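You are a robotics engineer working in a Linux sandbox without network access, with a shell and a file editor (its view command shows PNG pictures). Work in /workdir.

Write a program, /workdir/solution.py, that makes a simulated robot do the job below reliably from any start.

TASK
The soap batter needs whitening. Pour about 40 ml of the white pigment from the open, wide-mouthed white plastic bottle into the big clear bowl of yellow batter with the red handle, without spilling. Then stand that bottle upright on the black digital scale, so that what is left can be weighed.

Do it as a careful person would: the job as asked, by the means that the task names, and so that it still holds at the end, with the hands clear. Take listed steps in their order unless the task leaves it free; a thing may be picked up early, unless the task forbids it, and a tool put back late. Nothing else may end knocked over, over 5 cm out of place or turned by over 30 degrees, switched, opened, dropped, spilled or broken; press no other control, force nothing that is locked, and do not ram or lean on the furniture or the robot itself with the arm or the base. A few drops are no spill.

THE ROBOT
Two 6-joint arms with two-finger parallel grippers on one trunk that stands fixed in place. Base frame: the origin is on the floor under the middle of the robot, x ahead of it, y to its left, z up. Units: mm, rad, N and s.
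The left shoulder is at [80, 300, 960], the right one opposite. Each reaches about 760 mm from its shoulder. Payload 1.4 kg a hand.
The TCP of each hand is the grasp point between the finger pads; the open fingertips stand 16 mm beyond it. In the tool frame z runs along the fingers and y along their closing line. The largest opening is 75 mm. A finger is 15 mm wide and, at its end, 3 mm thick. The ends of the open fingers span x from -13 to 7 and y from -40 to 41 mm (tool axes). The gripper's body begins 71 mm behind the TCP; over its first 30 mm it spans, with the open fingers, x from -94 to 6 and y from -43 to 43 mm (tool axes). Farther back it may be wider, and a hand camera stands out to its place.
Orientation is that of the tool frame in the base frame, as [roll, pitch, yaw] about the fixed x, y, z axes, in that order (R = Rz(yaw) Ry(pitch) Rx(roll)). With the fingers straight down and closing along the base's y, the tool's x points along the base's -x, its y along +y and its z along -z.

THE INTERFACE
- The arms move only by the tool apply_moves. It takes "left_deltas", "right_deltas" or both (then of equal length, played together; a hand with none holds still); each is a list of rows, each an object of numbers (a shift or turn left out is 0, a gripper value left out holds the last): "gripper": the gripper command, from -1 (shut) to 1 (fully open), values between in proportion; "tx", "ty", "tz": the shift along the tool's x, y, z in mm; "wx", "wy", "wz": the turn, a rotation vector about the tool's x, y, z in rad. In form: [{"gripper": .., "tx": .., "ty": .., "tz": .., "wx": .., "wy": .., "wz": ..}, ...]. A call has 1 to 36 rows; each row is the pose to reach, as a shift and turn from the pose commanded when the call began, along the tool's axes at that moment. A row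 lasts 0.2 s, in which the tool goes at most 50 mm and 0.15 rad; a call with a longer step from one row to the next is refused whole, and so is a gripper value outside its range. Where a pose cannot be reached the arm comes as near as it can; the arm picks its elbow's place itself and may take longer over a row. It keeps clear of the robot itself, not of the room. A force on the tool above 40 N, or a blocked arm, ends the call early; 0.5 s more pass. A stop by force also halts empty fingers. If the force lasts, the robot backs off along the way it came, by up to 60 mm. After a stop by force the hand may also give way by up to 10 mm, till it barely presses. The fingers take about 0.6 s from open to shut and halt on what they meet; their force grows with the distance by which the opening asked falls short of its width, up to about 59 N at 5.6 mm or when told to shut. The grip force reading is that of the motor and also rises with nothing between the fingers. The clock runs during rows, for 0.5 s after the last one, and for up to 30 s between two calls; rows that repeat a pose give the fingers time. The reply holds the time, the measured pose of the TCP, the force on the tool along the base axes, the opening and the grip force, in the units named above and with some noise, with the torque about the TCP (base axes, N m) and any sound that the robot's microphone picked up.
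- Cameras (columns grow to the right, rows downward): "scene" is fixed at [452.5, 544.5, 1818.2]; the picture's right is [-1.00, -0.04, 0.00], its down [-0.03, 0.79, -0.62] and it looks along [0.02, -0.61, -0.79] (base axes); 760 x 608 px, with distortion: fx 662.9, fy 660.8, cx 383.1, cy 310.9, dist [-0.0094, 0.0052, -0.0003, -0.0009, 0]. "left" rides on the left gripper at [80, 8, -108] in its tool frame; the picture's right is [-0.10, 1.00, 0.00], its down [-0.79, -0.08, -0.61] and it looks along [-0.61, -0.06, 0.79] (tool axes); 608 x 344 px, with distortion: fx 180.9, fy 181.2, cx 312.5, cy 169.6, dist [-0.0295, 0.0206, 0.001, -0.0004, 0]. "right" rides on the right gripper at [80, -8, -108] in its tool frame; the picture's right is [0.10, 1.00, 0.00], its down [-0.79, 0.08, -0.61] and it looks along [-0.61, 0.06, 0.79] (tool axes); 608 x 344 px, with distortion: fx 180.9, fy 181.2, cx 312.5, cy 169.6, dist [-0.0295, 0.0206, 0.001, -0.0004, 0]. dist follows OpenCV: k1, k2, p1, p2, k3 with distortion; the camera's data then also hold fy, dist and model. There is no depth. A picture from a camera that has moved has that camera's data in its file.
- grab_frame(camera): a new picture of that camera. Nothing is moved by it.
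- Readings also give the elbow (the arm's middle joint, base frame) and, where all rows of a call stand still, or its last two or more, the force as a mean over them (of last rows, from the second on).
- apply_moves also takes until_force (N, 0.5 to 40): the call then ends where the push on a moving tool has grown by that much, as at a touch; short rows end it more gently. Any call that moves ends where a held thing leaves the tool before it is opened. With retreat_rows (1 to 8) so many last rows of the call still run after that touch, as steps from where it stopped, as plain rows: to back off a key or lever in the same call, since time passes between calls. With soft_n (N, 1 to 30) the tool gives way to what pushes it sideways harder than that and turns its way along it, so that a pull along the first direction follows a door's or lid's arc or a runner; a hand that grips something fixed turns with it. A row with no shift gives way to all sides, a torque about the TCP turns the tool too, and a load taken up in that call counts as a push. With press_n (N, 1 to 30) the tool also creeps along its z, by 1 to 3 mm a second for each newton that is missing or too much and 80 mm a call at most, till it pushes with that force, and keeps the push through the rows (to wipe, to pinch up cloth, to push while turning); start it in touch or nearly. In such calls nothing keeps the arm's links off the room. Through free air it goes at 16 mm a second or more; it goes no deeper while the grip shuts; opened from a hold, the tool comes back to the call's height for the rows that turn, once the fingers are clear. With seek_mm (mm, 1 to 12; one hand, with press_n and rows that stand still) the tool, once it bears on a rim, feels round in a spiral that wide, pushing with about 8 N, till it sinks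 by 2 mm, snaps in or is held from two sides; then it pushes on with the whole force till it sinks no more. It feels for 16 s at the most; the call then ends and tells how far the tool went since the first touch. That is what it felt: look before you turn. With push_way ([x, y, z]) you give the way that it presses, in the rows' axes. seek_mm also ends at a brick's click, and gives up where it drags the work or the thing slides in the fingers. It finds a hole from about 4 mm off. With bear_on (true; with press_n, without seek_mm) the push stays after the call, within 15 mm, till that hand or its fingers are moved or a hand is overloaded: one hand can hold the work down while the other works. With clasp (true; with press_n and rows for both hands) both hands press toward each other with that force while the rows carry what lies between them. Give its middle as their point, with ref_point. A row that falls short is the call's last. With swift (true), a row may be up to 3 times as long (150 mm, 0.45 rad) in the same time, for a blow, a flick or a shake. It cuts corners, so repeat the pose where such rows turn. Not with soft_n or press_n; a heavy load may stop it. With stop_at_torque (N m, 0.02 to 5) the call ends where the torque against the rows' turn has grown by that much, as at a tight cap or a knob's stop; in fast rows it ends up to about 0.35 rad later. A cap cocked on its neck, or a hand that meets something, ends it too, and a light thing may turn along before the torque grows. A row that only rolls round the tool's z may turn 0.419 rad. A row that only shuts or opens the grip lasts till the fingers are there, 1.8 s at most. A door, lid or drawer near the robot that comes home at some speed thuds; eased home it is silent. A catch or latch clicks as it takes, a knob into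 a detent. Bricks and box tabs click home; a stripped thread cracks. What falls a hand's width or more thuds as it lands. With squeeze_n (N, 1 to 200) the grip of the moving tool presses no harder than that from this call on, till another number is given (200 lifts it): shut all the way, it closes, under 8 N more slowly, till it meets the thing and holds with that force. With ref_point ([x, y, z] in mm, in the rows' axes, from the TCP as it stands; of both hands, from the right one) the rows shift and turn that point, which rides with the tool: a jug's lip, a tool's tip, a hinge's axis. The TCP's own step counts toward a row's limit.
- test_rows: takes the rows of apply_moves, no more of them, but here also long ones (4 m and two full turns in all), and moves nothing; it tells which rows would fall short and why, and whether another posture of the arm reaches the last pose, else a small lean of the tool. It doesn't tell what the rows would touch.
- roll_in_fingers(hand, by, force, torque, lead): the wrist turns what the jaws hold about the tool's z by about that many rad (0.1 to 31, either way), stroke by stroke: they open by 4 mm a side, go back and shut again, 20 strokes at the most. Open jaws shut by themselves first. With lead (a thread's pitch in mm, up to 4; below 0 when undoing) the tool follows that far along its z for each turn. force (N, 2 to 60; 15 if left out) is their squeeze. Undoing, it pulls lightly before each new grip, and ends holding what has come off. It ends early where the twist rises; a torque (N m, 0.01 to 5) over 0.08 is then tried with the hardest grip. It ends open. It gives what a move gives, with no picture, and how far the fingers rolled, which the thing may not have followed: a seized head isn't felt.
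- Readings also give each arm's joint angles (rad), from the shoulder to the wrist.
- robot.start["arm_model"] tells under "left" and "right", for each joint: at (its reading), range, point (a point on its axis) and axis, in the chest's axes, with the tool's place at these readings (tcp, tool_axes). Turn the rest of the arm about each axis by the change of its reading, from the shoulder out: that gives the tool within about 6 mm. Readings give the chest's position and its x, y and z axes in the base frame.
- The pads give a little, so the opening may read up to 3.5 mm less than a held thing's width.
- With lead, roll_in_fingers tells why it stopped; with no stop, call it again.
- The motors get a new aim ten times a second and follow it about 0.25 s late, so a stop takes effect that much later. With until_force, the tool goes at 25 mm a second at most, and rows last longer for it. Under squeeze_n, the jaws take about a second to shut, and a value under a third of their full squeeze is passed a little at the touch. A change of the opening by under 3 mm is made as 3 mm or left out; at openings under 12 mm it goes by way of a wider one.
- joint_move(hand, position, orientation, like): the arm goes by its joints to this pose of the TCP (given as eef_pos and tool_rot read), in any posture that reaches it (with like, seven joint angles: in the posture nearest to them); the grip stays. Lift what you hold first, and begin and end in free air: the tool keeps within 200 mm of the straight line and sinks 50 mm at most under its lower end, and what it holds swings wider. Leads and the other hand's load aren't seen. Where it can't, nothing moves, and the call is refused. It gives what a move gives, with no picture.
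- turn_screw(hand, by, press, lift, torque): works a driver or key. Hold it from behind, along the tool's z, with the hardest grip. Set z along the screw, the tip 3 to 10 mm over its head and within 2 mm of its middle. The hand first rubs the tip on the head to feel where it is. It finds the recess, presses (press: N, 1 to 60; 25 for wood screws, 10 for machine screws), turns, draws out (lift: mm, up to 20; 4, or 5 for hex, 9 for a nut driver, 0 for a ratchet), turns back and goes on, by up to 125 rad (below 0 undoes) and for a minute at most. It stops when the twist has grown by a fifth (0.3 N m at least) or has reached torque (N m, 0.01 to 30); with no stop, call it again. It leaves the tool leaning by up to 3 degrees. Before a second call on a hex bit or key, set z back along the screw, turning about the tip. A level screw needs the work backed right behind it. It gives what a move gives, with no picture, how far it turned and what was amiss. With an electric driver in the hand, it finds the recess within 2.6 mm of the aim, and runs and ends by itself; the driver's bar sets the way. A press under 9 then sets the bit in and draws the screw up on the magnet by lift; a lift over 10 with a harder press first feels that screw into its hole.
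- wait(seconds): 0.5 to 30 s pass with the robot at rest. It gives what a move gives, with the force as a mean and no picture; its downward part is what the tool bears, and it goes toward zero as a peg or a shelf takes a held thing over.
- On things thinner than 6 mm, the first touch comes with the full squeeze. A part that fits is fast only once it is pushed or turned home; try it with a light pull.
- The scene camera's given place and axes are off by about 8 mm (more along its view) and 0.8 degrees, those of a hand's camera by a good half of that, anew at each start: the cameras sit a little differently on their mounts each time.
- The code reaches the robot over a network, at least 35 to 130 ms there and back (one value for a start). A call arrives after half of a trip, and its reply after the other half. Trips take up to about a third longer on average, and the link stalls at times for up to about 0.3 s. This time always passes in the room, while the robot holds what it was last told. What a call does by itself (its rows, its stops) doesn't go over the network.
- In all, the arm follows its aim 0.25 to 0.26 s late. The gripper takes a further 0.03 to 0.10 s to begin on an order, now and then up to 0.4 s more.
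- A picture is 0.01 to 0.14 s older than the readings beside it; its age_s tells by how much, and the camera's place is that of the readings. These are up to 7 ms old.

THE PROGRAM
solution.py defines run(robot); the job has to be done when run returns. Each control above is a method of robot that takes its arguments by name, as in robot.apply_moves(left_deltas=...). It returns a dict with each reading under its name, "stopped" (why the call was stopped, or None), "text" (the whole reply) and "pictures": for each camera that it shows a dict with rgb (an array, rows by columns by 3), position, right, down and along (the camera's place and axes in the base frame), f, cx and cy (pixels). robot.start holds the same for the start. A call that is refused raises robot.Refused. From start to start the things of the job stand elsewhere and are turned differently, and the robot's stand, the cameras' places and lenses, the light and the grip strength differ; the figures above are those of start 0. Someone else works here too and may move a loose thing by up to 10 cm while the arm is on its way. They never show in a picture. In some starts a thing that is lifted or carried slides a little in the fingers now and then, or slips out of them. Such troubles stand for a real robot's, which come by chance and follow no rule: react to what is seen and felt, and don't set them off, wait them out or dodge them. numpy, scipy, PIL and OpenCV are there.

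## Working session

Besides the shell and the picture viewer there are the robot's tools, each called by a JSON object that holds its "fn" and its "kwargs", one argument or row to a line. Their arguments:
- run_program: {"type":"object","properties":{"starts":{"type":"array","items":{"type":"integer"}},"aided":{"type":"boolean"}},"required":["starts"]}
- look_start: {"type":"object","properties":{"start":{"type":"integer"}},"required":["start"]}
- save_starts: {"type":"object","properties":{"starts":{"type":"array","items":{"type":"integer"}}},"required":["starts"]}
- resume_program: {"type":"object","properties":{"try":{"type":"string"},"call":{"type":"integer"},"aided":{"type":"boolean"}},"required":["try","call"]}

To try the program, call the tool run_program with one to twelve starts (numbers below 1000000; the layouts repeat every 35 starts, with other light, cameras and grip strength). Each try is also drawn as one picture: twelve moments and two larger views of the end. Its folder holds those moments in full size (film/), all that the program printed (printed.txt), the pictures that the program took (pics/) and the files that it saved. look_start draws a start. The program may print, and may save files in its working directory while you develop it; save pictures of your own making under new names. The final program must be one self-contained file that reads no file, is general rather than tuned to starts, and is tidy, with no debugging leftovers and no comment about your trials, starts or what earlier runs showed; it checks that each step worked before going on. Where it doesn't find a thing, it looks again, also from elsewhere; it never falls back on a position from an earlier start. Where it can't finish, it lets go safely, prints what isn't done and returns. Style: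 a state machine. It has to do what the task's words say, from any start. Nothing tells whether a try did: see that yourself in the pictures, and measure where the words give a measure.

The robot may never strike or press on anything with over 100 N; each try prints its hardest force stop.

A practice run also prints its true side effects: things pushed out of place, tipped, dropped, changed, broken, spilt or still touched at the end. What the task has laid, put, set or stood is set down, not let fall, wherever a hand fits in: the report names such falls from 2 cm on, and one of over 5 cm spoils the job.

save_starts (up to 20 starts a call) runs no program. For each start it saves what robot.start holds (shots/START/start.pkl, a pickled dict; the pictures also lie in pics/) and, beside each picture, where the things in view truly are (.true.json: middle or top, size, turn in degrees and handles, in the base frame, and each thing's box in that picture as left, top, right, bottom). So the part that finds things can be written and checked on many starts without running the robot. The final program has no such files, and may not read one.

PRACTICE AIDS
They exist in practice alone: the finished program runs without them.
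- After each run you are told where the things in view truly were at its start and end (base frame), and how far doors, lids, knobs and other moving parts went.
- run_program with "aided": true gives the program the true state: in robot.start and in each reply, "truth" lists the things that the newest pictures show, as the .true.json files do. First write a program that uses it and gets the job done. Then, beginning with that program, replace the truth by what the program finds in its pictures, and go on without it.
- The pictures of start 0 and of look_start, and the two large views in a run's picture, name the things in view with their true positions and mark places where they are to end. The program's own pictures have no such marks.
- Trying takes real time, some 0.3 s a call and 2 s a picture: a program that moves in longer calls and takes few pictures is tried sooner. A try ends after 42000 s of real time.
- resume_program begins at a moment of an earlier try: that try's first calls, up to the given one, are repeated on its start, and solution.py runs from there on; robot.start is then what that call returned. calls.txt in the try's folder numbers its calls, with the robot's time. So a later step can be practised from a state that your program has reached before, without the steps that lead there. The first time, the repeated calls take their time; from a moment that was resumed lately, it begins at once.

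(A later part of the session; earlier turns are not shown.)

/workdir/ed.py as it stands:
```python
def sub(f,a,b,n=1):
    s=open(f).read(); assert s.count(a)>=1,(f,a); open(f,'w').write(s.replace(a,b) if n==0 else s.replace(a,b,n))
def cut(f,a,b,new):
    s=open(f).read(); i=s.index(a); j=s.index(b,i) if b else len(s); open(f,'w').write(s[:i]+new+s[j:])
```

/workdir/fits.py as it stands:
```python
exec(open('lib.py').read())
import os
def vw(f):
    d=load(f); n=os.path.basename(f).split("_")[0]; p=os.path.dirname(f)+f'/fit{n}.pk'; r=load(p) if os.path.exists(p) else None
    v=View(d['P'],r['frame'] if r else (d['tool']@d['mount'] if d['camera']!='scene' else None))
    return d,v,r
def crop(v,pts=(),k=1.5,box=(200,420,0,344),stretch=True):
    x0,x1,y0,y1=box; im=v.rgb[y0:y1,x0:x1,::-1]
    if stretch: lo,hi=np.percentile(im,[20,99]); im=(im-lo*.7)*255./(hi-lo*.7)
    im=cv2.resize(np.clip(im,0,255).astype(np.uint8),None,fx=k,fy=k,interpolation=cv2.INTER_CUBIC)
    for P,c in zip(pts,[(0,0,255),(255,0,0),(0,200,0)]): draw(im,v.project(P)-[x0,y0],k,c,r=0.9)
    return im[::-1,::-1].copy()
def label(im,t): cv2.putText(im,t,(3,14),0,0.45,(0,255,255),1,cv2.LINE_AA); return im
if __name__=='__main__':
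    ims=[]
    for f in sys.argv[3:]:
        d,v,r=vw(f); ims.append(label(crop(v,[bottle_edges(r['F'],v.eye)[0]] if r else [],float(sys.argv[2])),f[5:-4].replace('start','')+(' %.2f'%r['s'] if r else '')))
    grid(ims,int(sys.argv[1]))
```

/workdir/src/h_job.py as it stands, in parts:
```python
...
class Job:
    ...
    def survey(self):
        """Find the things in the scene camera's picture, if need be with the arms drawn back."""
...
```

```bash
cd /workdir && cat src/h_job.py; cat src/z_dev.py
```

```text
# --------------------------------------------------------------------------- the job

GAUGE_TILTS = np.array([32, 39, 46, 52, 49, 43, 36, 29, 41, 51]) * DEG
MOST_TROUBLES = 12
MOST_ALARMS = 5
MOST_GRASPS = 8


class Job:
    """The state machine: each state does one step, checks it, and returns the next state.

    survey > aim > approach > grasp > lift > carry > measure <> pour > straighten > carry
    > set_down > release > survey. Any trouble leads through recover back to survey.
    """

    def __init__(self, robot):
        self.rig = Rig(robot)
        self.hands = [Hand(self.rig, name) for name in HANDS]
        self.hand = self.hands[0]
        self.layout, self.found, self.blanks, self.dose = Layout(), None, [], Dose()
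        self.grip = self.grasp_pose = self.way_out = self.stand = self.pouring = None
        self.yaw = self.tilt = 0.0
        self.troubles = self.alarms = self.grasps = self.placings = 0
        self.on_scale = self.giving_up = False

    @property
    def holding(self):
        return self.hand.held is not None

    # ---- what the states share

    def scene(self):
        view = View(self.rig.picture("scene"))
        for hand in self.hands:
            hand.hide(view)
        return view

    def look(self, view):
        return self.layout.seen_in(view, self.holding, self.blanks)

    def confirm(self):
        """Check that no one has moved anything since the survey."""
        for name, sighting in vars(self.layout.seen_in(self.scene(), self.holding)).items():
            moved = sighting.score > 0.7 and sighting.distance(getattr(self.layout, name).place) > 16
            if moved and self.alarms < MOST_ALARMS:
                self.alarms += 1
                raise Trouble(f"the {name} seems to have been moved")

    def choose_grasp(self):
        """Settle the hand, the grip and the way in; tells whether any will do."""
        pick = plan_pick(self.hands, self.layout, self.dose.done)
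        if pick:
            self.hand, self.grip, self.yaw = pick
            self.grasp_pose = pose(self.layout.bottle.place, turn(self.yaw * UP)) @ inverse(self.grip)
        return pick is not None and self.grasps < MOST_GRASPS

    def sight_bottle(self, shift, lean, fingers_free=False):
        """Check in the hand's picture that the bottle stands about where it should, and steer by it."""
        place, middle = self.layout.bottle.place, BOTTLE_HEIGHT / 2 * UP
        spread = [shift, shift, min(shift, 15), lean, lean]
        seen, score = fit_bottle(self.hand.view(fingers_free), pose(place), spread)
        if score < 0.3 or np.linalg.norm(carry(seen, middle[None])[0] - place - middle) > 10 + 2 * shift:
            raise Trouble("the bottle does not stand where it should")
        self.hand.calibrate(seen, place)

    def tilt_to(self, tilt, spin):
        hand = self.hand
        bottles = self.pouring.bottle(np.linspace(self.tilt, tilt, 8)[1:], hand.held)
        self.tilt = tilt
        hand.follow(hand.solve(bottles @ inverse(hand.held)), 100, spin)

    def give_up(self, reason):
        print(f"Giving up: {reason}.")
        self.giving_up = True
        return self.recover

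    def after(self, trouble):
        """The state that follows a trouble."""
        print(f"Trouble: {trouble}.")
        self.troubles += 1
        self.hand.handicap += 0.3
        if self.troubles == MOST_TROUBLES:
            return self.give_up("too much has gone wrong")
        return self.recover if self.troubles < MOST_TROUBLES + 4 else None

    def report(self):
        print(f"About {self.dose.poured:.0f} ml of pigment have been poured.")
        if abs(self.dose.poured - DOSE) > 0.2 * DOSE:
            print(f"Not done: pouring {DOSE:.0f} ml.")
        print("The bottle stands on the scale." if self.on_scale else "Not done: standing the bottle on the scale.")

    # ---- the states

    def survey(self):
        """Find the things in the scene camera's picture, if need be with the arms drawn back."""
        found = self.look(self.scene())
        if found.fainter_than(1.0):
            for hand in self.hands:
                hand.park()
            found = self.look(self.scene())
        self.found = found
        return self.search if found.fainter_than(PLAUSIBLE) else self.decide

    def search(self):
        """Look for what is missing through the cameras of the free hands."""
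        for yaw, hand in itertools.product((-30 * DEG, 0.0), self.hands):
            if hand.held is None:
                hand.hover(yaw)
                self.found = self.found.completed_by(self.look(hand.view(fingers_free=True)))
                hand.park()
                if not self.found.fainter_than(PLAUSIBLE):
                    return self.decide
        return self.give_up(f"the {' and the '.join(self.found.fainter_than(PLAUSIBLE))} could not be found")

    def decide(self):
        """Go on by what has been found; the job is done when the dosed bottle stands on the scale."""
        self.layout = self.found
        if self.holding:
            return self.carry
        off_middle = self.layout.bottle.distance(self.layout.pan())
        self.on_scale = self.dose.done and off_middle < (40 if self.placings < 2 else 55)
        return None if self.on_scale else self.aim

    def aim(self):
        """Choose a hand and let it see the bottle from above, which also shows how far it reaches."""
        if not self.choose_grasp():
            return self.give_up("no hand gets a hold of the bottle")
        hand, place = self.hand, self.layout.bottle.place
        for other in self.hands:
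            if other is not hand:
                other.park()
        hand.travel(pose(place + 225 * UP - 130 * heading(self.yaw), level_hand(self.yaw, 52 * DEG)))
        self.confirm()
        try:
            self.sight_bottle(30, 0.05, fingers_free=True)
        except Trouble:
            self.blanks.append(place)
            self.layout.bottle = None
            raise
        self.blanks.clear()
        hand.handicap -= 1
        stays = self.choose_grasp() and self.hand is hand
        hand.handicap += 1 if stays else 2
        return self.approach if stays else self.aim

    def approach(self):
        """Come down behind the bottle and close in, until the fingers line up with it."""
        hand, standoff = self.hand, backed_off(self.grasp_pose, STANDOFF)
        hand.travel(standoff)
        self.confirm()
        self.sight_bottle(13, 0.05, fingers_free=True)
        self.way_out = standoff
        hand.slide(backed_off(self.grasp_pose, 65))
        self.sight_bottle(6, 0.03)
        for attempt in range(6):
            hand.slide(backed_off(self.grasp_pose, 34))
            hand.settle(2.0)
            self.sight_bottle(5, 0.03)
            low, aside, _ = np.abs((inverse(self.grasp_pose) @ hand.tool())[:3, 3])
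            if aside < 1.5 + 0.25 * attempt and low < 4 + attempt:
                return self.grasp
        raise Trouble("the fingers do not line up with the bottle")

    def grasp(self):
        hand = self.hand
        self.grasps += 1
        hand.slide(self.grasp_pose, 40)
        hand.settle(3.0)
        if (inverse(self.grasp_pose) @ hand.tool())[2, 3] < -8:
            raise Trouble("the fingers do not reach round the bottle")
        hand.shut()
        if not BODY_GRIP < hand.opening < 2 * BODY_RADIUS:
            raise Trouble("the fingers have not shut on the bottle's body")
        hand.held, self.way_out = self.grip, None
        return self.lift

    def lift(self):
        hand = self.hand
        hand.bear(BOTTLE_WEIGHT, hand.goal)
        hand.slide(hand.raised(hand.goal), 70)
        return self.carry

    def carry(self):
        """With the bottle aloft: on to the bowl or the scale, or aside for a new grip or the other hand."""
        hand, dosed = self.hand, self.dose.done
        hand.feel()
        self.confirm()
        plan = plan_next(hand.arm, self.layout, hand.held, dosed)
        if plan.cost > REGRASP_COST:
            hand.handicap += 1
            self.stand = plan_aside(hand, self.hands, self.layout, hand.held, dosed)
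            if self.stand.cost < plan.cost and (self.grasps < MOST_GRASPS - 2 or np.isinf(plan.cost)):
                return self.set_down
        if np.isinf(plan.cost):
            return self.give_up(f"no hand can take the bottle to the {'scale' if dosed else 'bowl'}")
        if dosed:
            self.stand = plan
            return self.set_down
        self.hand.travel(plan.bottle(GAUGE_TILTS.min() / 2, hand.held) @ inverse(hand.held))
        self.pouring, self.tilt, self.dose.grip_changed = plan, GAUGE_TILTS.min() / 2, True
        return self.measure

    def measure(self):
        """Gauge the pigment at several tilts over the bowl, all well short of the brim."""
        hand, readings = self.hand, []
        for tilt in GAUGE_TILTS:
            level = self.dose.level or np.median([volume for volume, _ in readings] or [350])
            self.tilt_to(min(tilt, brim_tilt(level) - 10 * DEG), 0.35)
            view, seen = hand.close_up([4, 1, 12, 0.01, 0.04])
            if seen is None:
                continue
            if hand.follow_slide(seen, least_shift=4, least_turn=5 * DEG):
                readings, self.dose.grip_changed = [], True
            volume, true_tilt, clarity = gauge(view, seen)
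            if clarity > 0.35:
                readings.append((volume, true_tilt - hand.tilt()))
            if len(agreeing(readings)) == 4:
                break
        if len(agreeing(readings)) < 3:
            raise Trouble("the pigment's level cannot be read")
        self.dose.note(*np.mean(agreeing(readings), 0))
        return self.straighten if self.dose.done else self.pour

    def pour(self):
        """Let one portion run in a thin, steady stream."""
        hand, dose = self.hand, self.dose
        if not self.pouring.still_suits(hand.arm, hand.held):
            return self.straighten
        self.confirm()
        portion = dose.begin_portion()
        self.tilt_to(dose.tilt_for(0) - 3 * DEG, 0.3)
        self.tilt_to(dose.tilt_for(12 + 1.2 * portion) + self.tilt - hand.tilt(), 0.15)
        head, began = dose.head_at(hand.tilt()), self.rig.readings["time_s"]
        pause = dose.pause_for(portion, head)
        if pause > 0.3:
            self.rig.call("wait", seconds=max(float(pause), 0.5))
        dose.expect(head, self.rig.readings["time_s"] - began)
        return self.measure

    def straighten(self):
        """Bring the bottle upright with its lip still over the bowl."""
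        self.tilt_to(0.0, 0.35)
        self.pouring = None
        return self.carry

    def set_down(self):
        """Bring the bottle over the place where it is to stand."""
        hand = self.hand
        hand.travel(hand.raised(hand.solve(self.stand.foot() @ inverse(hand.held))))
        if not self.giving_up:
            self.confirm()
        return self.lower

    def lower(self):
        """Go down step by step, until the hand sinks no farther."""
        hand, stalls = self.hand, 0
        hand.feel()
        down = self.stand.foot() @ inverse(hand.held)
        start = np.clip((hand.wanted() - down)[2, 3], 0, 54)
        hand.slide(lifted(down, start), 80)
        for height in np.arange(start - 6, -45, -6):
            before = hand.tool()[2, 3]
            hand.slide(lifted(down, height), 25)
            stalls = stalls + 1 if before - hand.tool()[2, 3] < 2.5 else 0
            if stalls >= (2 if hand.bottle()[2, 3] - self.stand.place[2] < 20 else 4):
                return self.release
        raise Trouble("nothing has taken the bottle's weight")

    def release(self):
        """Open, draw back, and see that the bottle stays upright."""
        hand = self.hand
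        self.layout.bottle = Sighting(self.stand.place, 0.0, 1.0)
        self.placings += self.stand.place[2] > TABLE
        hand.bear(0.0, hand.joints())
        self.way_out = backed_off(hand.wanted(), STANDOFF)
        hand.let_go()
        hand.slide(self.way_out, 60)
        self.way_out = None
        if fit_bottle(hand.view(), pose(self.stand.place), [15, 15, 12, 0.05, 0.05])[1] < 0.3:
            raise Trouble("the bottle is not seen standing where it was set down")
        hand.park()
        return None if self.giving_up else self.survey

    def recover(self):
        """Bring a held bottle upright, or draw the open hand clear; then stand back to look again."""
        hand, way_out, self.way_out = self.hand, self.way_out, None
        if not self.holding or hand.opening < NECK_GRIP:
            hand.let_go()
            if way_out is not None:
                hand.slide(way_out, 60)
        elif self.pouring:
            self.tilt_to(0.0, 0.35)
        self.pouring = None
        if self.holding and (self.giving_up or hand.opening < BODY_GRIP):
            return self.put_back
        hand.park()
        return None if self.giving_up else self.survey

    def put_back(self):
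        """Stand the bottle down on the table. If it hangs by no more than its neck, go the shortest way."""
        hand = self.hand
        if hand.opening < BODY_GRIP:
            hand.held = hand.held @ pose((inverse(hand.held)[2, 3] - NECK_HEIGHT) * UP)
            spots = np.vstack([self.layout.spare_spots(), self.layout.pan()])
            distances = np.linalg.norm((spots - hand.bottle()[:3, 3])[:, :2], axis=1)
            if distances.min() < 45:
                self.stand = Stand(spots[distances.argmin()], bearing(hand.bottle()[:3, 0]), 0.0)
                return self.lower
        self.stand = plan_aside(hand, [], self.layout, hand.held, self.dose.done)
        return self.set_down


def run(robot):
    job = Job(robot)
    state = job.survey
    while state:
        try:
            state = state()
        except (Trouble, robot.Refused) as trouble:
            state = job.after(trouble)
    job.report()


# ---- dev hooks
import pickle,sys
np.set_printoptions(precision=1,suppress=True,linewidth=200)
TRUTH={}; COUNT=[0]; LOG=[]; JOB=[]; TXT=open('log.txt','w') if __name__!='x' else None
def say(*a): print(*a,file=TXT,flush=True)
def note(rig):
    for t in rig.readings.get('truth') or []: TRUTH[t['name']]=t
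def caller():
    f=sys._getframe(); n=[]
    while f:
        if isinstance(f.f_locals.get('self'),Job) and f.f_code.co_name!='g' or f.f_code.co_name.startswith('x_'): n.append(f.f_code.co_name)
        f=f.f_back
    return '.'.join(n[::-1][-2:])
_init=Job.__init__
def init(self,robot): _init(self,robot); JOB.append(self); note(self.rig)
Job.__init__=init
_pic=Rig.picture; TAG=['']
def pic(rig,camera):
    P=_pic(rig,camera); note(rig); COUNT[0]+=1; h=JOB[0].hand
    d=dict(P=P,last={k:v for k,v in rig.readings.items() if k!='pictures'},truth=dict(TRUTH),camera=camera,layout={k:vars(v) for k,v in vars(JOB[0].layout).items() if v is not None})
    if h: d.update(skew=h.skew,held=h.held,mount=h.mount,offset=h.offset,tool=h.tool(),hand=h.name)
    if h and 'titanium dioxide bottle' in TRUTH and h.held is not None: t=TRUTH['titanium dioxide bottle']; say('   true mid in tool',COUNT[0],carry(inverse(h.tool()),np.array([t['centre']])+0.)[0],'model',carry(h.held,75*UP[None])[0],'tilt',t['tilt'])
    pickle.dump(d,open(f'{COUNT[0]:03d}_{camera[0]}_{TAG[0] or caller()}.pkl','wb')); TAG[0]=''; return P
Rig.picture=pic
_play=Hand.play
def play(h,goals,**kw):
    a0=h.aim; q0=h.joints()
    try: _play(h,goals,**kw)
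    finally:
        g=h.arm.forward(goals[-1]); r=h.reading(); R=h.rig.readings
        LOG.append(dict(name=h.name,a0=a0,q0=q0,goals=goals,aim=h.aim,q=h.joints(),load=h.load,sag=h.sag(goals[-1:]),trim=h.trim,who=caller(),force=R[h.name+'_wrist_force'],t=R['time_s']))
        pickle.dump(LOG,open('moves.pk','wb'))
        say(caller(),len(goals),f"t={R['time_s']:.1f}",r[:3,3],'dp',r[:3,3]-g[:3,3],'dR',turn_vector(r[:3,:3]@g[:3,:3].T)/DEG,'dq',np.round(1000*(h.aim-h.joints())).astype(int),'F',np.array(R[h.name+'_wrist_force']),'op',h.opening,R['stopped'] or '','OUT_OF_REACH' if 'reach' in R['text'] else '')
Hand.play=play
_fit=fit_bottle
def fit_bottle(view,guess,spread,*a,**k):
    F,s=_fit(view,guess,spread,*a,**k); D=inverse(guess@pose(75*UP))@F@pose(75*UP); Y=turn(bearing(carry(inverse(guess),view.eye[None]))[0]*UP+np.pi*UP)
    say('   fit',COUNT[0],caller(),'%.2f'%s,D[:3,3]@Y,turn_vector(D[:3,:3])@Y/DEG); pickle.dump(dict(F=F,s=s,frame=view.frame,guess=guess),open(f'fit{COUNT[0]:03d}.pk','wb')); return F,s
fit_bottle.__wrapped__=_fit
def x_display(job):
    h=job.hand; sc=job.layout.scale; p=sc.place-86*heading(sc.yaw); yaw=bearing(p-h.arm.base)
    h.travel(pose(p+205*UP-10*heading(yaw),level_hand(yaw,75*DEG))); TAG[0]='display'; v=h.view()
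    g=np.stack(np.meshgrid(np.arange(70,-70,-.5),np.arange(50,-50,-.5)),-1)[...,::-1]
    pts=p+np.concatenate([g,0*g[...,:1]],-1)@turn(sc.yaw*UP).T
    cv2.imwrite('display.png',np.clip(sample(v.rgb,v.project(pts)),0,255).astype(np.uint8)[:,:,::-1])
_gauge=gauge
def gauge(view,bottle):
    r=_gauge(view,bottle); say('   gauge',COUNT[0],'V %.1f tilt %.1f read %.1f q %.2f'%(r[0],r[1]/DEG,JOB[0].hand.tilt()/DEG,r[2])); return r
_note=Dose.note
def dnote(d,level,err):
    pred=d.expected or 0; old=d.level or level
    _note(d,level,err); say('LEVEL %.1f poured %.1f (portion %.1f, predicted %.1f) extra %.1f gaugebias %.1f'%(level,d.poured,old-level,pred,d.extra_head,err/DEG),'pitch %.0f'%(np.arcsin(-inverse(JOB[0].hand.held)[2,2])/DEG))
_expect=Dose.expect
def dexp(d,head,pause): say('POUR want %.1f head %.1f pause %.2f tilt %.1f extra %.1f'%(d.expected,head,pause,JOB[0].hand.tilt()/DEG,d.extra_head)); _expect(d,head,pause)
Dose.expect=dexp
Dose.note=dnote
def _wrap(n):
    f=getattr(Job,n)
    def g(job,*a):
        say('STATE',n,'t=%.0f'%job.rig.readings['time_s'],*a); r=f(job,*a)
        if n=='decide': say('LAYOUT',*['%s %s %.0f s%.2f'%(k,v.place,v.yaw/DEG,v.score) for k,v in vars(job.layout).items() if v])
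        if n=='aim' and job.grip is not None: say('PICK',job.hand.name,'pitch %.0f h %.0f'%(np.arcsin(-inverse(job.grip)[2,2])/DEG,inverse(job.grip)[2,3]),'offset',job.hand.offset,'skew',turn_vector(job.hand.skew)/DEG)
        if n=='carry': g_=inverse(job.hand.held); say('PLAN pitch %.0f'%(np.arcsin(-g_[2,2])/DEG),'tcp',g_[:3,3],('side %.0f cost %.1f'%(job.pouring.side/DEG,job.pouring.cost)) if job.pouring else job.stand)
        return r
    g.__name__=n; setattr(Job,n,g)
for _n in 'survey search decide aim approach grasp lift carry measure pour straighten set_down lower put_back release recover after give_up'.split(): _wrap(_n)
_run=run
def run(robot):
    _run(robot)
    if JOB[0].on_scale:
        try: x_display(JOB[0])
        except Trouble as t: print(t)
```

```bash
cd /workdir && cp -r src src_c6 && python3 - <<'E'
from ed import *
sub('src/h_job.py','''    survey > aim > approach > grasp > lift > carry > measure <> pour > straighten > carry
    > set_down > release > survey. Any trouble leads through recover back to survey.
''','''    survey (> search) > decide > aim > approach > grasp > lift > carry > measure <> pour > straighten
    > carry > set_down > lower > release > survey > decide, which ends the job if all is as it should be.
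    Any trouble leads through recover (> put_back) to a new survey.
''')
E
./mk.sh dev/none.py; cat lg.sh; cat disp.py
```

```text
#!/bin/bash
grep -E '^(LAYOUT|PICK|PLAN|LEVEL|POUR|STATE (after|give_up))|OUT_OF' $1/log.txt | cut -c1-${2:-230}
__name__='x'; exec(open('fits.py').read()); ims=[]
for r in sys.argv[1:]:
    f=sorted(glob.glob(r+'/pics/*scene.png'))[-1]; P=json.load(open(f[:-3]+'json')); P['rgb']=cv2.imread(f)[:,:,::-1]; v=View(P); sc=Layout().seen_in(v,False).scale; p=sc.place-86*heading(sc.yaw)
    g=np.stack(np.meshgrid(np.arange(50,-50,-.5),np.arange(26,-26,-.5)),-1)[...,::-1]
    u=v.project(p+np.concatenate([g,0*g[...,:1]],-1)@turn(sc.yaw*UP).T).astype(np.float32); im=cv2.remap(v.rgb,u,None,cv2.INTER_LANCZOS4).mean(2)
    im=im+1.2*(im-cv2.GaussianBlur(im,(0,0),4)); lo,hi=np.percentile(im,[30,99.5]); im=cv2.cvtColor(np.clip((im-lo)*255/(hi-lo),0,255).astype(np.uint8),cv2.COLOR_GRAY2BGR)
    if os.path.exists(r+'/display.png'): im=np.vstack([im,cv2.imread(r+'/display.png')[45:155,40:240]])
    ims.append(label(im,r.split('_')[-1]))
grid(ims,min(6,len(ims)))
```

{"fn": "run_program", "kwargs": {
  "starts": [40,43,46,47,48,49,50,51,52,53,54,70],
  "aided": false
}}

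```text
start 40: the program ran to its end; ended at 148 s after 83 calls; force stops 0; side effects: none; picture: runs/026_start40/film.png
truly, at the start (base frame, mm): titanium dioxide bottle middle [600.0, -10.0, 975.0], turned -90.0 degrees; batter bowl middle [637.0, -221.0, 965.0], turned 0.0 degrees; digital scale pan top [618.0, 130.0, 918.0], turned -90.0 degrees; digital scale tare button middle [514.0, 75.0, 919.0], slid to -0.0 (shut 0.0, open 2.0); digital scale middle [600.0, 130.0, 909.0], turned -90.0 degrees; nozzle cap middle [600.0, -500.0, 926.0], turned -90.0 degrees
truly, at the end (base frame, mm): titanium dioxide bottle middle [609.0, 121.0, 993.0], turned -67.0 degrees; batter bowl middle [637.0, -221.0, 965.0], turned 0.0 degrees; digital scale tare button middle [514.0, 75.0, 919.0], slid to -0.0 (shut 0.0, open 2.0); digital scale middle [600.0, 130.0, 909.0], turned -90.0 degrees
truly, parts that move: digital scale tare button slides from 0 (shut) to 2 (open) mm: -0 at the start, -0 to -0 on the way, -0 at the end
About 38 ml of pigment have been poured.
The bottle stands on the scale.

start 43: the program ran to its end; ended at 136 s after 79 calls; force stops 0; side effects: none; picture: runs/026_start43/film.png
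truly, at the start (base frame, mm): titanium dioxide bottle middle [550.0, -60.0, 975.0], turned -90.0 degrees; batter bowl middle [616.0, -313.0, 965.0], turned -179.0 degrees; digital scale pan top [568.0, 80.0, 918.0], turned -90.0 degrees; digital scale tare button middle [464.0, 25.0, 919.0], slid to -0.0 (shut 0.0, open 2.0); nozzle cap middle [550.0, -550.0, 926.0], turned -90.0 degrees; digital scale middle [550.0, 80.0, 909.0], turned -90.0 degrees
truly, at the end (base frame, mm): titanium dioxide bottle middle [572.0, 75.0, 993.0], turned -78.0 degrees; batter bowl middle [616.0, -313.0, 965.0], turned -179.0 degrees; digital scale pan top [568.0, 80.0, 918.0], turned -90.0 degrees; digital scale tare button middle [464.0, 25.0, 919.0], slid to -0.0 (shut 0.0, open 2.0); digital scale middle [550.0, 80.0, 909.0], turned -90.0 degrees
truly, parts that move: digital scale tare button slides from 0 (shut) to 2 (open) mm: -0 at the start, -0 to -0 on the way, -0 at the end
About 40 ml of pigment have been poured.
The bottle stands on the scale.

start 46: the program ran to its end; ended at 169 s after 94 calls; force stops 0; side effects: none; picture: runs/026_start46/film.png
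truly, at the start (base frame, mm): titanium dioxide bottle middle [550.0, -60.0, 975.0], turned -90.0 degrees; batter bowl middle [552.0, -313.0, 965.0], turned -173.0 degrees; digital scale pan top [568.0, 80.0, 918.0], turned -90.0 degrees; digital scale tare button middle [464.0, 25.0, 919.0], slid to -0.0 (shut 0.0, open 2.0); nozzle cap middle [550.0, -550.0, 926.0], turned -90.0 degrees; digital scale middle [550.0, 80.0, 909.0], turned -90.0 degrees
truly, at the end (base frame, mm): titanium dioxide bottle middle [565.0, 72.0, 993.0], turned -75.0 degrees; batter bowl middle [552.0, -313.0, 965.0], turned -173.0 degrees; digital scale pan top [568.0, 80.0, 918.0], turned -90.0 degrees; digital scale tare button middle [464.0, 25.0, 919.0], slid to -0.0 (shut 0.0, open 2.0); digital scale middle [550.0, 80.0, 909.0], turned -90.0 degrees
truly, parts that move: digital scale tare button slides from 0 (shut) to 2 (open) mm: -0 at the start, -0 to -0 on the way, -0 at the end
About 40 ml of pigment have been poured.
The bottle stands on the scale.

start 47: the program ran to its end; ended at 144 s after 78 calls; force stops 0; side effects: none; picture: runs/026_start47/film.png
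truly, at the start (base frame, mm): titanium dioxide bottle middle [600.0, -10.0, 975.0], turned -90.0 degrees; batter bowl middle [630.0, -225.0, 965.0], turned 0.0 degrees; digital scale pan top [618.0, 130.0, 918.0], turned -90.0 degrees; digital scale tare button middle [514.0, 75.0, 919.0], slid to -0.0 (shut 0.0, open 2.0); digital scale middle [600.0, 130.0, 909.0], turned -90.0 degrees; nozzle cap middle [600.0, -500.0, 926.0], turned -90.0 degrees
truly, at the end (base frame, mm): titanium dioxide bottle middle [617.0, 126.0, 993.0], turned -75.0 degrees; batter bowl middle [630.0, -225.0, 965.0], turned 0.0 degrees; digital scale pan top [618.0, 130.0, 918.0], turned -90.0 degrees; digital scale tare button middle [514.0, 75.0, 919.0], slid to -0.0 (shut 0.0, open 2.0); digital scale middle [600.0, 130.0, 909.0], turned -90.0 degrees
truly, parts that move: digital scale tare button slides from 0 (shut) to 2 (open) mm: -0 at the start, -0 to -0 on the way, -0 at the end
About 43 ml of pigment have been poured.
The bottle stands on the scale.

start 48: the program ran to its end; ended at 140 s after 77 calls; force stops 0; side effects: none; picture: runs/026_start48/film.png
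truly, at the start (base frame, mm): titanium dioxide bottle middle [441.0, -8.0, 975.0], turned -2.0 degrees; batter bowl middle [605.0, -242.0, 965.0], turned 76.0 degrees; digital scale pan top [568.0, 130.0, 918.0], turned -90.0 degrees; digital scale tare button middle [464.0, 75.0, 919.0], slid to -0.0 (shut 0.0, open 2.0); digital scale middle [550.0, 130.0, 909.0], turned -90.0 degrees; nozzle cap middle [550.0, -500.0, 926.0], turned -90.0 degrees
truly, at the end (base frame, mm): titanium dioxide bottle middle [554.0, 118.0, 993.0], turned -4.0 degrees; batter bowl middle [605.0, -242.0, 965.0], turned 76.0 degrees; digital scale tare button middle [464.0, 75.0, 919.0], slid to -0.0 (shut 0.0, open 2.0); digital scale middle [550.0, 130.0, 909.0], turned -90.0 degrees
truly, parts that move: digital scale tare button slides from 0 (shut) to 2 (open) mm: -0 at the start, -0 to -0 on the way, -0 at the end
About 43 ml of pigment have been poured.
The bottle stands on the scale.

start 49: the program ran to its end; ended at 154 s after 88 calls; force stops 0; side effects: none; picture: runs/026_start49/film.png
truly, at the start (base frame, mm): titanium dioxide bottle middle [600.0, -60.0, 975.0], turned -90.0 degrees; batter bowl middle [681.0, -291.0, 965.0], turned 107.0 degrees; digital scale pan top [618.0, 80.0, 918.0], turned -90.0 degrees; digital scale tare button middle [514.0, 25.0, 919.0], slid to -0.0 (shut 0.0, open 2.0); digital scale middle [600.0, 80.0, 909.0], turned -90.0 degrees; nozzle cap middle [600.0, -550.0, 926.0], turned -90.0 degrees
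truly, at the end (base frame, mm): titanium dioxide bottle middle [616.0, 66.0, 993.0], turned -70.0 degrees; batter bowl middle [681.0, -291.0, 965.0], turned 107.0 degrees; digital scale pan top [618.0, 80.0, 918.0], turned -90.0 degrees; digital scale tare button middle [514.0, 25.0, 919.0], slid to -0.0 (shut 0.0, open 2.0); digital scale middle [600.0, 80.0, 909.0], turned -90.0 degrees
truly, parts that move: digital scale tare button slides from 0 (shut) to 2 (open) mm: -0 at the start, -0 to -0 on the way, -0 at the end
About 47 ml of pigment have been poured.
The bottle stands on the scale.

start 50: the program ran to its end; ended at 161 s after 92 calls; force stops 0; side effects: none; picture: runs/026_start50/film.png
truly, at the start (base frame, mm): titanium dioxide bottle middle [600.0, -10.0, 975.0], turned -90.0 degrees; batter bowl middle [637.0, -247.0, 965.0], turned 5.0 degrees; digital scale pan top [618.0, 130.0, 918.0], turned -90.0 degrees; digital scale tare button middle [514.0, 75.0, 919.0], slid to -0.0 (shut 0.0, open 2.0); digital scale middle [600.0, 130.0, 909.0], turned -90.0 degrees; nozzle cap middle [600.0, -500.0, 926.0], turned -90.0 degrees
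truly, at the end (base frame, mm): titanium dioxide bottle middle [606.0, 124.0, 993.0], turned -69.0 degrees; batter bowl middle [637.0, -247.0, 965.0], turned 5.0 degrees; digital scale pan top [618.0, 130.0, 918.0], turned -90.0 degrees; digital scale tare button middle [514.0, 75.0, 919.0], slid to -0.0 (shut 0.0, open 2.0); digital scale middle [600.0, 130.0, 909.0], turned -90.0 degrees
truly, parts that move: digital scale tare button slides from 0 (shut) to 2 (open) mm: -0 at the start, -0 to -0 on the way, -0 at the end
About 40 ml of pigment have been poured.
The bottle stands on the scale.

start 51: the program ran to its end; ended at 220 s after 123 calls; force stops 0; side effects: none; picture: runs/026_start51/film.png
truly, at the start (base frame, mm): titanium dioxide bottle middle [550.0, 90.0, 975.0], turned -90.0 degrees; batter bowl middle [606.0, -191.0, 965.0], turned -19.0 degrees; digital scale pan top [568.0, 230.0, 918.0], turned -90.0 degrees; digital scale tare button middle [464.0, 175.0, 919.0], slid to -0.0 (shut 0.0, open 2.0); digital scale middle [550.0, 230.0, 909.0], turned -90.0 degrees; nozzle cap middle [550.0, -400.0, 926.0], turned -90.0 degrees
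truly, at the end (base frame, mm): titanium dioxide bottle middle [572.0, 228.0, 993.0], turned -66.0 degrees; batter bowl middle [606.0, -191.0, 965.0], turned -19.0 degrees; digital scale pan top [568.0, 230.0, 918.0], turned -90.0 degrees; digital scale tare button middle [464.0, 175.0, 919.0], slid to -0.0 (shut 0.0, open 2.0); digital scale middle [550.0, 230.0, 909.0], turned -90.0 degrees
truly, parts that move: digital scale tare button slides from 0 (shut) to 2 (open) mm: -0 at the start, -0 to -0 on the way, -0 at the end
About 41 ml of pigment have been poured.
The bottle stands on the scale.

start 52: the program ran to its end; ended at 124 s after 66 calls; force stops 0; side effects: none; picture: runs/026_start52/film.png
truly, at the start (base frame, mm): titanium dioxide bottle middle [472.0, 33.0, 975.0], turned -33.0 degrees; batter bowl middle [617.0, -193.0, 965.0], turned -87.0 degrees; digital scale pan top [568.0, 180.0, 918.0], turned -90.0 degrees; digital scale tare button middle [464.0, 125.0, 919.0], slid to -0.0 (shut 0.0, open 2.0); digital scale middle [550.0, 180.0, 909.0], turned -90.0 degrees; nozzle cap middle [550.0, -450.0, 926.0], turned -90.0 degrees
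truly, at the end (base frame, mm): titanium dioxide bottle middle [572.0, 164.0, 993.0], turned -26.0 degrees; batter bowl middle [617.0, -193.0, 965.0], turned -88.0 degrees; digital scale pan top [568.0, 180.0, 918.0], turned -90.0 degrees; digital scale tare button middle [464.0, 125.0, 919.0], slid to -0.0 (shut 0.0, open 2.0); digital scale middle [550.0, 180.0, 909.0], turned -90.0 degrees
truly, parts that move: digital scale tare button slides from 0 (shut) to 2 (open) mm: -0 at the start, -0 to -0 on the way, -0 at the end
About 41 ml of pigment have been poured.
The bottle stands on the scale.

start 53: the program ran to its end; ended at 208 s after 120 calls; force stops 0; side effects: none; picture: runs/026_start53/film.png
truly, at the start (base frame, mm): titanium dioxide bottle middle [550.0, 90.0, 975.0], turned -90.0 degrees; batter bowl middle [649.0, -119.0, 965.0], turned 95.0 degrees; digital scale pan top [568.0, 230.0, 918.0], turned -90.0 degrees; digital scale tare button middle [464.0, 175.0, 919.0], slid to -0.0 (shut 0.0, open 2.0); digital scale middle [550.0, 230.0, 909.0], turned -90.0 degrees; nozzle cap middle [550.0, -400.0, 926.0], turned -90.0 degrees
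truly, at the end (base frame, mm): titanium dioxide bottle middle [576.0, 228.0, 993.0], turned -61.0 degrees; batter bowl middle [649.0, -119.0, 965.0], turned 95.0 degrees; digital scale tare button middle [464.0, 175.0, 919.0], slid to -0.0 (shut 0.0, open 2.0); digital scale middle [550.0, 230.0, 909.0], turned -90.0 degrees
truly, parts that move: digital scale tare button slides from 0 (shut) to 2 (open) mm: -0 at the start, -0 to -0 on the way, -0 at the end
About 47 ml of pigment have been poured.
The bottle stands on the scale.

start 54: the program ran to its end; ended at 140 s after 79 calls; force stops 0; side effects: none; picture: runs/026_start54/film.png
truly, at the start (base frame, mm): titanium dioxide bottle middle [550.0, -10.0, 975.0], turned -90.0 degrees; batter bowl middle [611.0, -213.0, 965.0], turned 86.0 degrees; digital scale pan top [568.0, 130.0, 918.0], turned -90.0 degrees; digital scale tare button middle [464.0, 75.0, 919.0], slid to -0.0 (shut 0.0, open 2.0); digital scale middle [550.0, 130.0, 909.0], turned -90.0 degrees; nozzle cap middle [550.0, -500.0, 926.0], turned -90.0 degrees
truly, at the end (base frame, mm): titanium dioxide bottle middle [559.0, 128.0, 993.0], turned -34.0 degrees; batter bowl middle [611.0, -213.0, 965.0], turned 86.0 degrees; digital scale pan top [568.0, 130.0, 918.0], turned -90.0 degrees; digital scale tare button middle [464.0, 75.0, 919.0], slid to -0.0 (shut 0.0, open 2.0); digital scale middle [550.0, 130.0, 909.0], turned -90.0 degrees
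truly, parts that move: digital scale tare button slides from 0 (shut) to 2 (open) mm: -0 at the start, -0 to -0 on the way, -0 at the end
About 38 ml of pigment have been poured.
The bottle stands on the scale.

start 70: the program ran to its end; ended at 214 s after 122 calls; force stops 0; side effects: none; picture: runs/026_start70/film.png
truly, at the start (base frame, mm): titanium dioxide bottle middle [618.0, 43.0, 975.0], turned 89.0 degrees; batter bowl middle [556.0, -149.0, 965.0], turned -174.0 degrees; digital scale pan top [618.0, 180.0, 918.0], turned -90.0 degrees; digital scale tare button middle [514.0, 125.0, 919.0], slid to -0.0 (shut 0.0, open 2.0); digital scale middle [600.0, 180.0, 909.0], turned -90.0 degrees; nozzle cap middle [600.0, -450.0, 926.0], turned -90.0 degrees
truly, at the end (base frame, mm): titanium dioxide bottle middle [622.0, 175.0, 993.0], turned 124.0 degrees; batter bowl middle [556.0, -149.0, 965.0], turned -174.0 degrees; digital scale pan top [618.0, 180.0, 918.0], turned -90.0 degrees; digital scale tare button middle [514.0, 125.0, 919.0], slid to -0.0 (shut 0.0, open 2.0); digital scale middle [600.0, 180.0, 909.0], turned -90.0 degrees
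truly, parts that move: digital scale tare button slides from 0 (shut) to 2 (open) mm: -0 at the start, -0 to -0 on the way, -0 at the end
About 44 ml of pigment have been poured.
The bottle stands on the scale.
```

```bash
cd /workdir; for r in runs/026_*; do echo "== $r"; grep -E '^(LEVEL|POUR|STATE (after|give_up))|OUT_OF' $r/log.txt | cut -c1-130; done; python3 disp.py runs/026_* && echo ok
```

```text
== runs/026_start40
LEVEL 258.5 poured 0.0 (portion 0.0, predicted 0.0) extra 9.0 gaugebias 0.5 pitch 21
POUR want 27.2 head 39.5 pause 5.70 tilt 72.2 extra 9.0
LEVEL 223.1 poured 35.4 (portion 35.4, predicted 28.4) extra 16.0 gaugebias -0.0 pitch 21
POUR want 4.6 head 23.5 pause 0.00 tilt 73.6 extra 16.0
LEVEL 220.1 poured 38.4 (portion 2.9, predicted 4.9) extra 14.0 gaugebias -1.0 pitch 21
== runs/026_start43
LEVEL 258.0 poured 0.0 (portion 0.0, predicted 0.0) extra 9.0 gaugebias -0.6 pitch 24
POUR want 27.2 head 50.7 pause 3.50 tilt 74.1 extra 9.0
LEVEL 223.7 poured 34.3 (portion 34.3, predicted 29.5) extra 13.8 gaugebias -0.6 pitch 24
POUR want 5.7 head 21.7 pause 1.00 tilt 74.2 extra 13.8
LEVEL 218.3 poured 39.7 (portion 5.3, predicted 7.4) extra 11.7 gaugebias -0.8 pitch 24
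== runs/026_start46
LEVEL 251.4 poured 0.0 (portion 0.0, predicted 0.0) extra 9.0 gaugebias 0.5 pitch 24
POUR want 27.2 head 40.8 pause 5.40 tilt 72.9 extra 9.0
LEVEL 241.0 poured 10.4 (portion 10.4, predicted 28.7) extra 9.0 gaugebias -1.4 pitch 24
POUR want 20.2 head 35.6 pause 4.10 tilt 75.1 extra 9.0
LEVEL 218.1 poured 33.2 (portion 22.9, predicted 22.3) extra 9.6 gaugebias -1.2 pitch 24
POUR want 6.8 head 22.7 pause 1.20 tilt 75.8 extra 9.6
LEVEL 211.2 poured 40.2 (portion 7.0, predicted 8.3) extra 8.3 gaugebias -1.6 pitch 24
== runs/026_start47
LEVEL 259.5 poured 0.0 (portion 0.0, predicted 0.0) extra 9.0 gaugebias -0.1 pitch 20
POUR want 27.2 head 46.8 pause 4.10 tilt 73.4 extra 9.0
LEVEL 225.9 poured 33.7 (portion 33.7, predicted 29.3) extra 13.4 gaugebias -0.8 pitch 20
POUR want 6.3 head 21.2 pause 1.30 tilt 74.2 extra 13.4
LEVEL 216.5 poured 43.0 (portion 9.4, predicted 8.0) extra 14.8 gaugebias -1.3 pitch 20
== runs/026_start48
LEVEL 256.5 poured 0.0 (portion 0.0, predicted 0.0) extra 9.0 gaugebias -0.4 pitch 25
POUR want 27.2 head 46.7 pause 4.10 tilt 73.8 extra 9.0
LEVEL 231.2 poured 25.3 (portion 25.3, predicted 29.2) extra 5.1 gaugebias -1.1 pitch 25
POUR want 14.7 head 31.7 pause 2.70 tilt 75.6 extra 5.1
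LEVEL 213.1 poured 43.5 (portion 18.2, predicted 16.4) extra 6.9 gaugebias -0.9 pitch 25
== runs/026_start49
LEVEL 253.7 poured 0.0 (portion 0.0, predicted 0.0) extra 9.0 gaugebias 0.2 pitch 19
POUR want 27.2 head 44.5 pause 4.50 tilt 73.2 extra 9.0
LEVEL 221.2 poured 32.5 (portion 32.5, predicted 29.0) extra 12.5 gaugebias -0.6 pitch 19
POUR want 7.5 head 25.0 pause 1.20 tilt 74.7 extra 12.5
LEVEL 206.9 poured 46.8 (portion 14.2, predicted 9.1) extra 12.5 gaugebias 0.8 pitch 25
== runs/026_start50
LEVEL 258.1 poured 0.0 (portion 0.0, predicted 0.0) extra 9.0 gaugebias -0.6 pitch 21
POUR want 27.2 head 44.9 pause 4.40 tilt 73.7 extra 9.0
LEVEL 223.8 poured 34.3 (portion 34.3, predicted 29.0) extra 14.3 gaugebias 0.0 pitch 21
POUR want 5.7 head 18.6 pause 1.30 tilt 73.3 extra 14.3
LEVEL 221.5 poured 36.6 (portion 2.4, predicted 7.0) extra 9.6 gaugebias -0.6 pitch 21
POUR want 3.4 head 7.1 pause 2.90 tilt 73.6 extra 9.6
LEVEL 217.6 poured 40.5 (portion 3.9, predicted 3.8) extra 9.7 gaugebias -0.5 pitch 21
== runs/026_start51
LEVEL 252.8 poured 0.0 (portion 0.0, predicted 0.0) extra 9.0 gaugebias 0.3 pitch 24
POUR want 27.2 head 48.0 pause 3.90 tilt 73.5 extra 9.0
LEVEL 220.5 poured 32.3 (portion 32.3, predicted 29.3) extra 12.0 gaugebias 0.2 pitch 24
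POUR want 7.7 head 19.7 pause 2.00 tilt 73.7 extra 12.0
LEVEL 211.7 poured 41.1 (portion 8.8, predicted 8.9) extra 11.9 gaugebias 0.5 pitch 24
== runs/026_start52
LEVEL 255.3 poured 0.0 (portion 0.0, predicted 0.0) extra 9.0 gaugebias 1.4 pitch 25
POUR want 27.2 head 49.9 pause 3.60 tilt 72.2 extra 9.0
LEVEL 214.5 poured 40.7 (portion 40.7, predicted 29.4) extra 20.3 gaugebias 1.9 pitch 25
== runs/026_start53
LEVEL 258.5 poured 0.0 (portion 0.0, predicted 0.0) extra 9.0 gaugebias 1.2 pitch 26
POUR want 27.2 head 46.4 pause 4.20 tilt 71.9 extra 9.0
LEVEL 229.6 poured 28.9 (portion 28.9, predicted 29.3) extra 8.6 gaugebias 0.8 pitch 26
POUR want 11.1 head 31.5 pause 1.70 tilt 73.5 extra 8.6
LEVEL 212.0 poured 46.5 (portion 17.6, predicted 13.3) extra 12.9 gaugebias 1.1 pitch 26
== runs/026_start54
LEVEL 253.7 poured 0.0 (portion 0.0, predicted 0.0) extra 9.0 gaugebias 1.3 pitch 25
POUR want 27.2 head 47.2 pause 4.00 tilt 72.3 extra 9.0
LEVEL 215.2 poured 38.4 (portion 38.4, predicted 29.2) extra 9.0 gaugebias 2.0 pitch 35
== runs/026_start70
LEVEL 252.3 poured 0.0 (portion 0.0, predicted 0.0) extra 9.0 gaugebias 1.4 pitch 21
POUR want 27.2 head 48.4 pause 3.90 tilt 72.4 extra 9.0
LEVEL 220.4 poured 31.9 (portion 31.9, predicted 29.6) extra 11.3 gaugebias 0.7 pitch 21
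POUR want 8.1 head 27.1 pause 1.50 tilt 73.8 extra 11.3
LEVEL 208.5 poured 43.8 (portion 11.9, predicted 10.8) extra 12.4 gaugebias 1.0 pitch 21
ok
```

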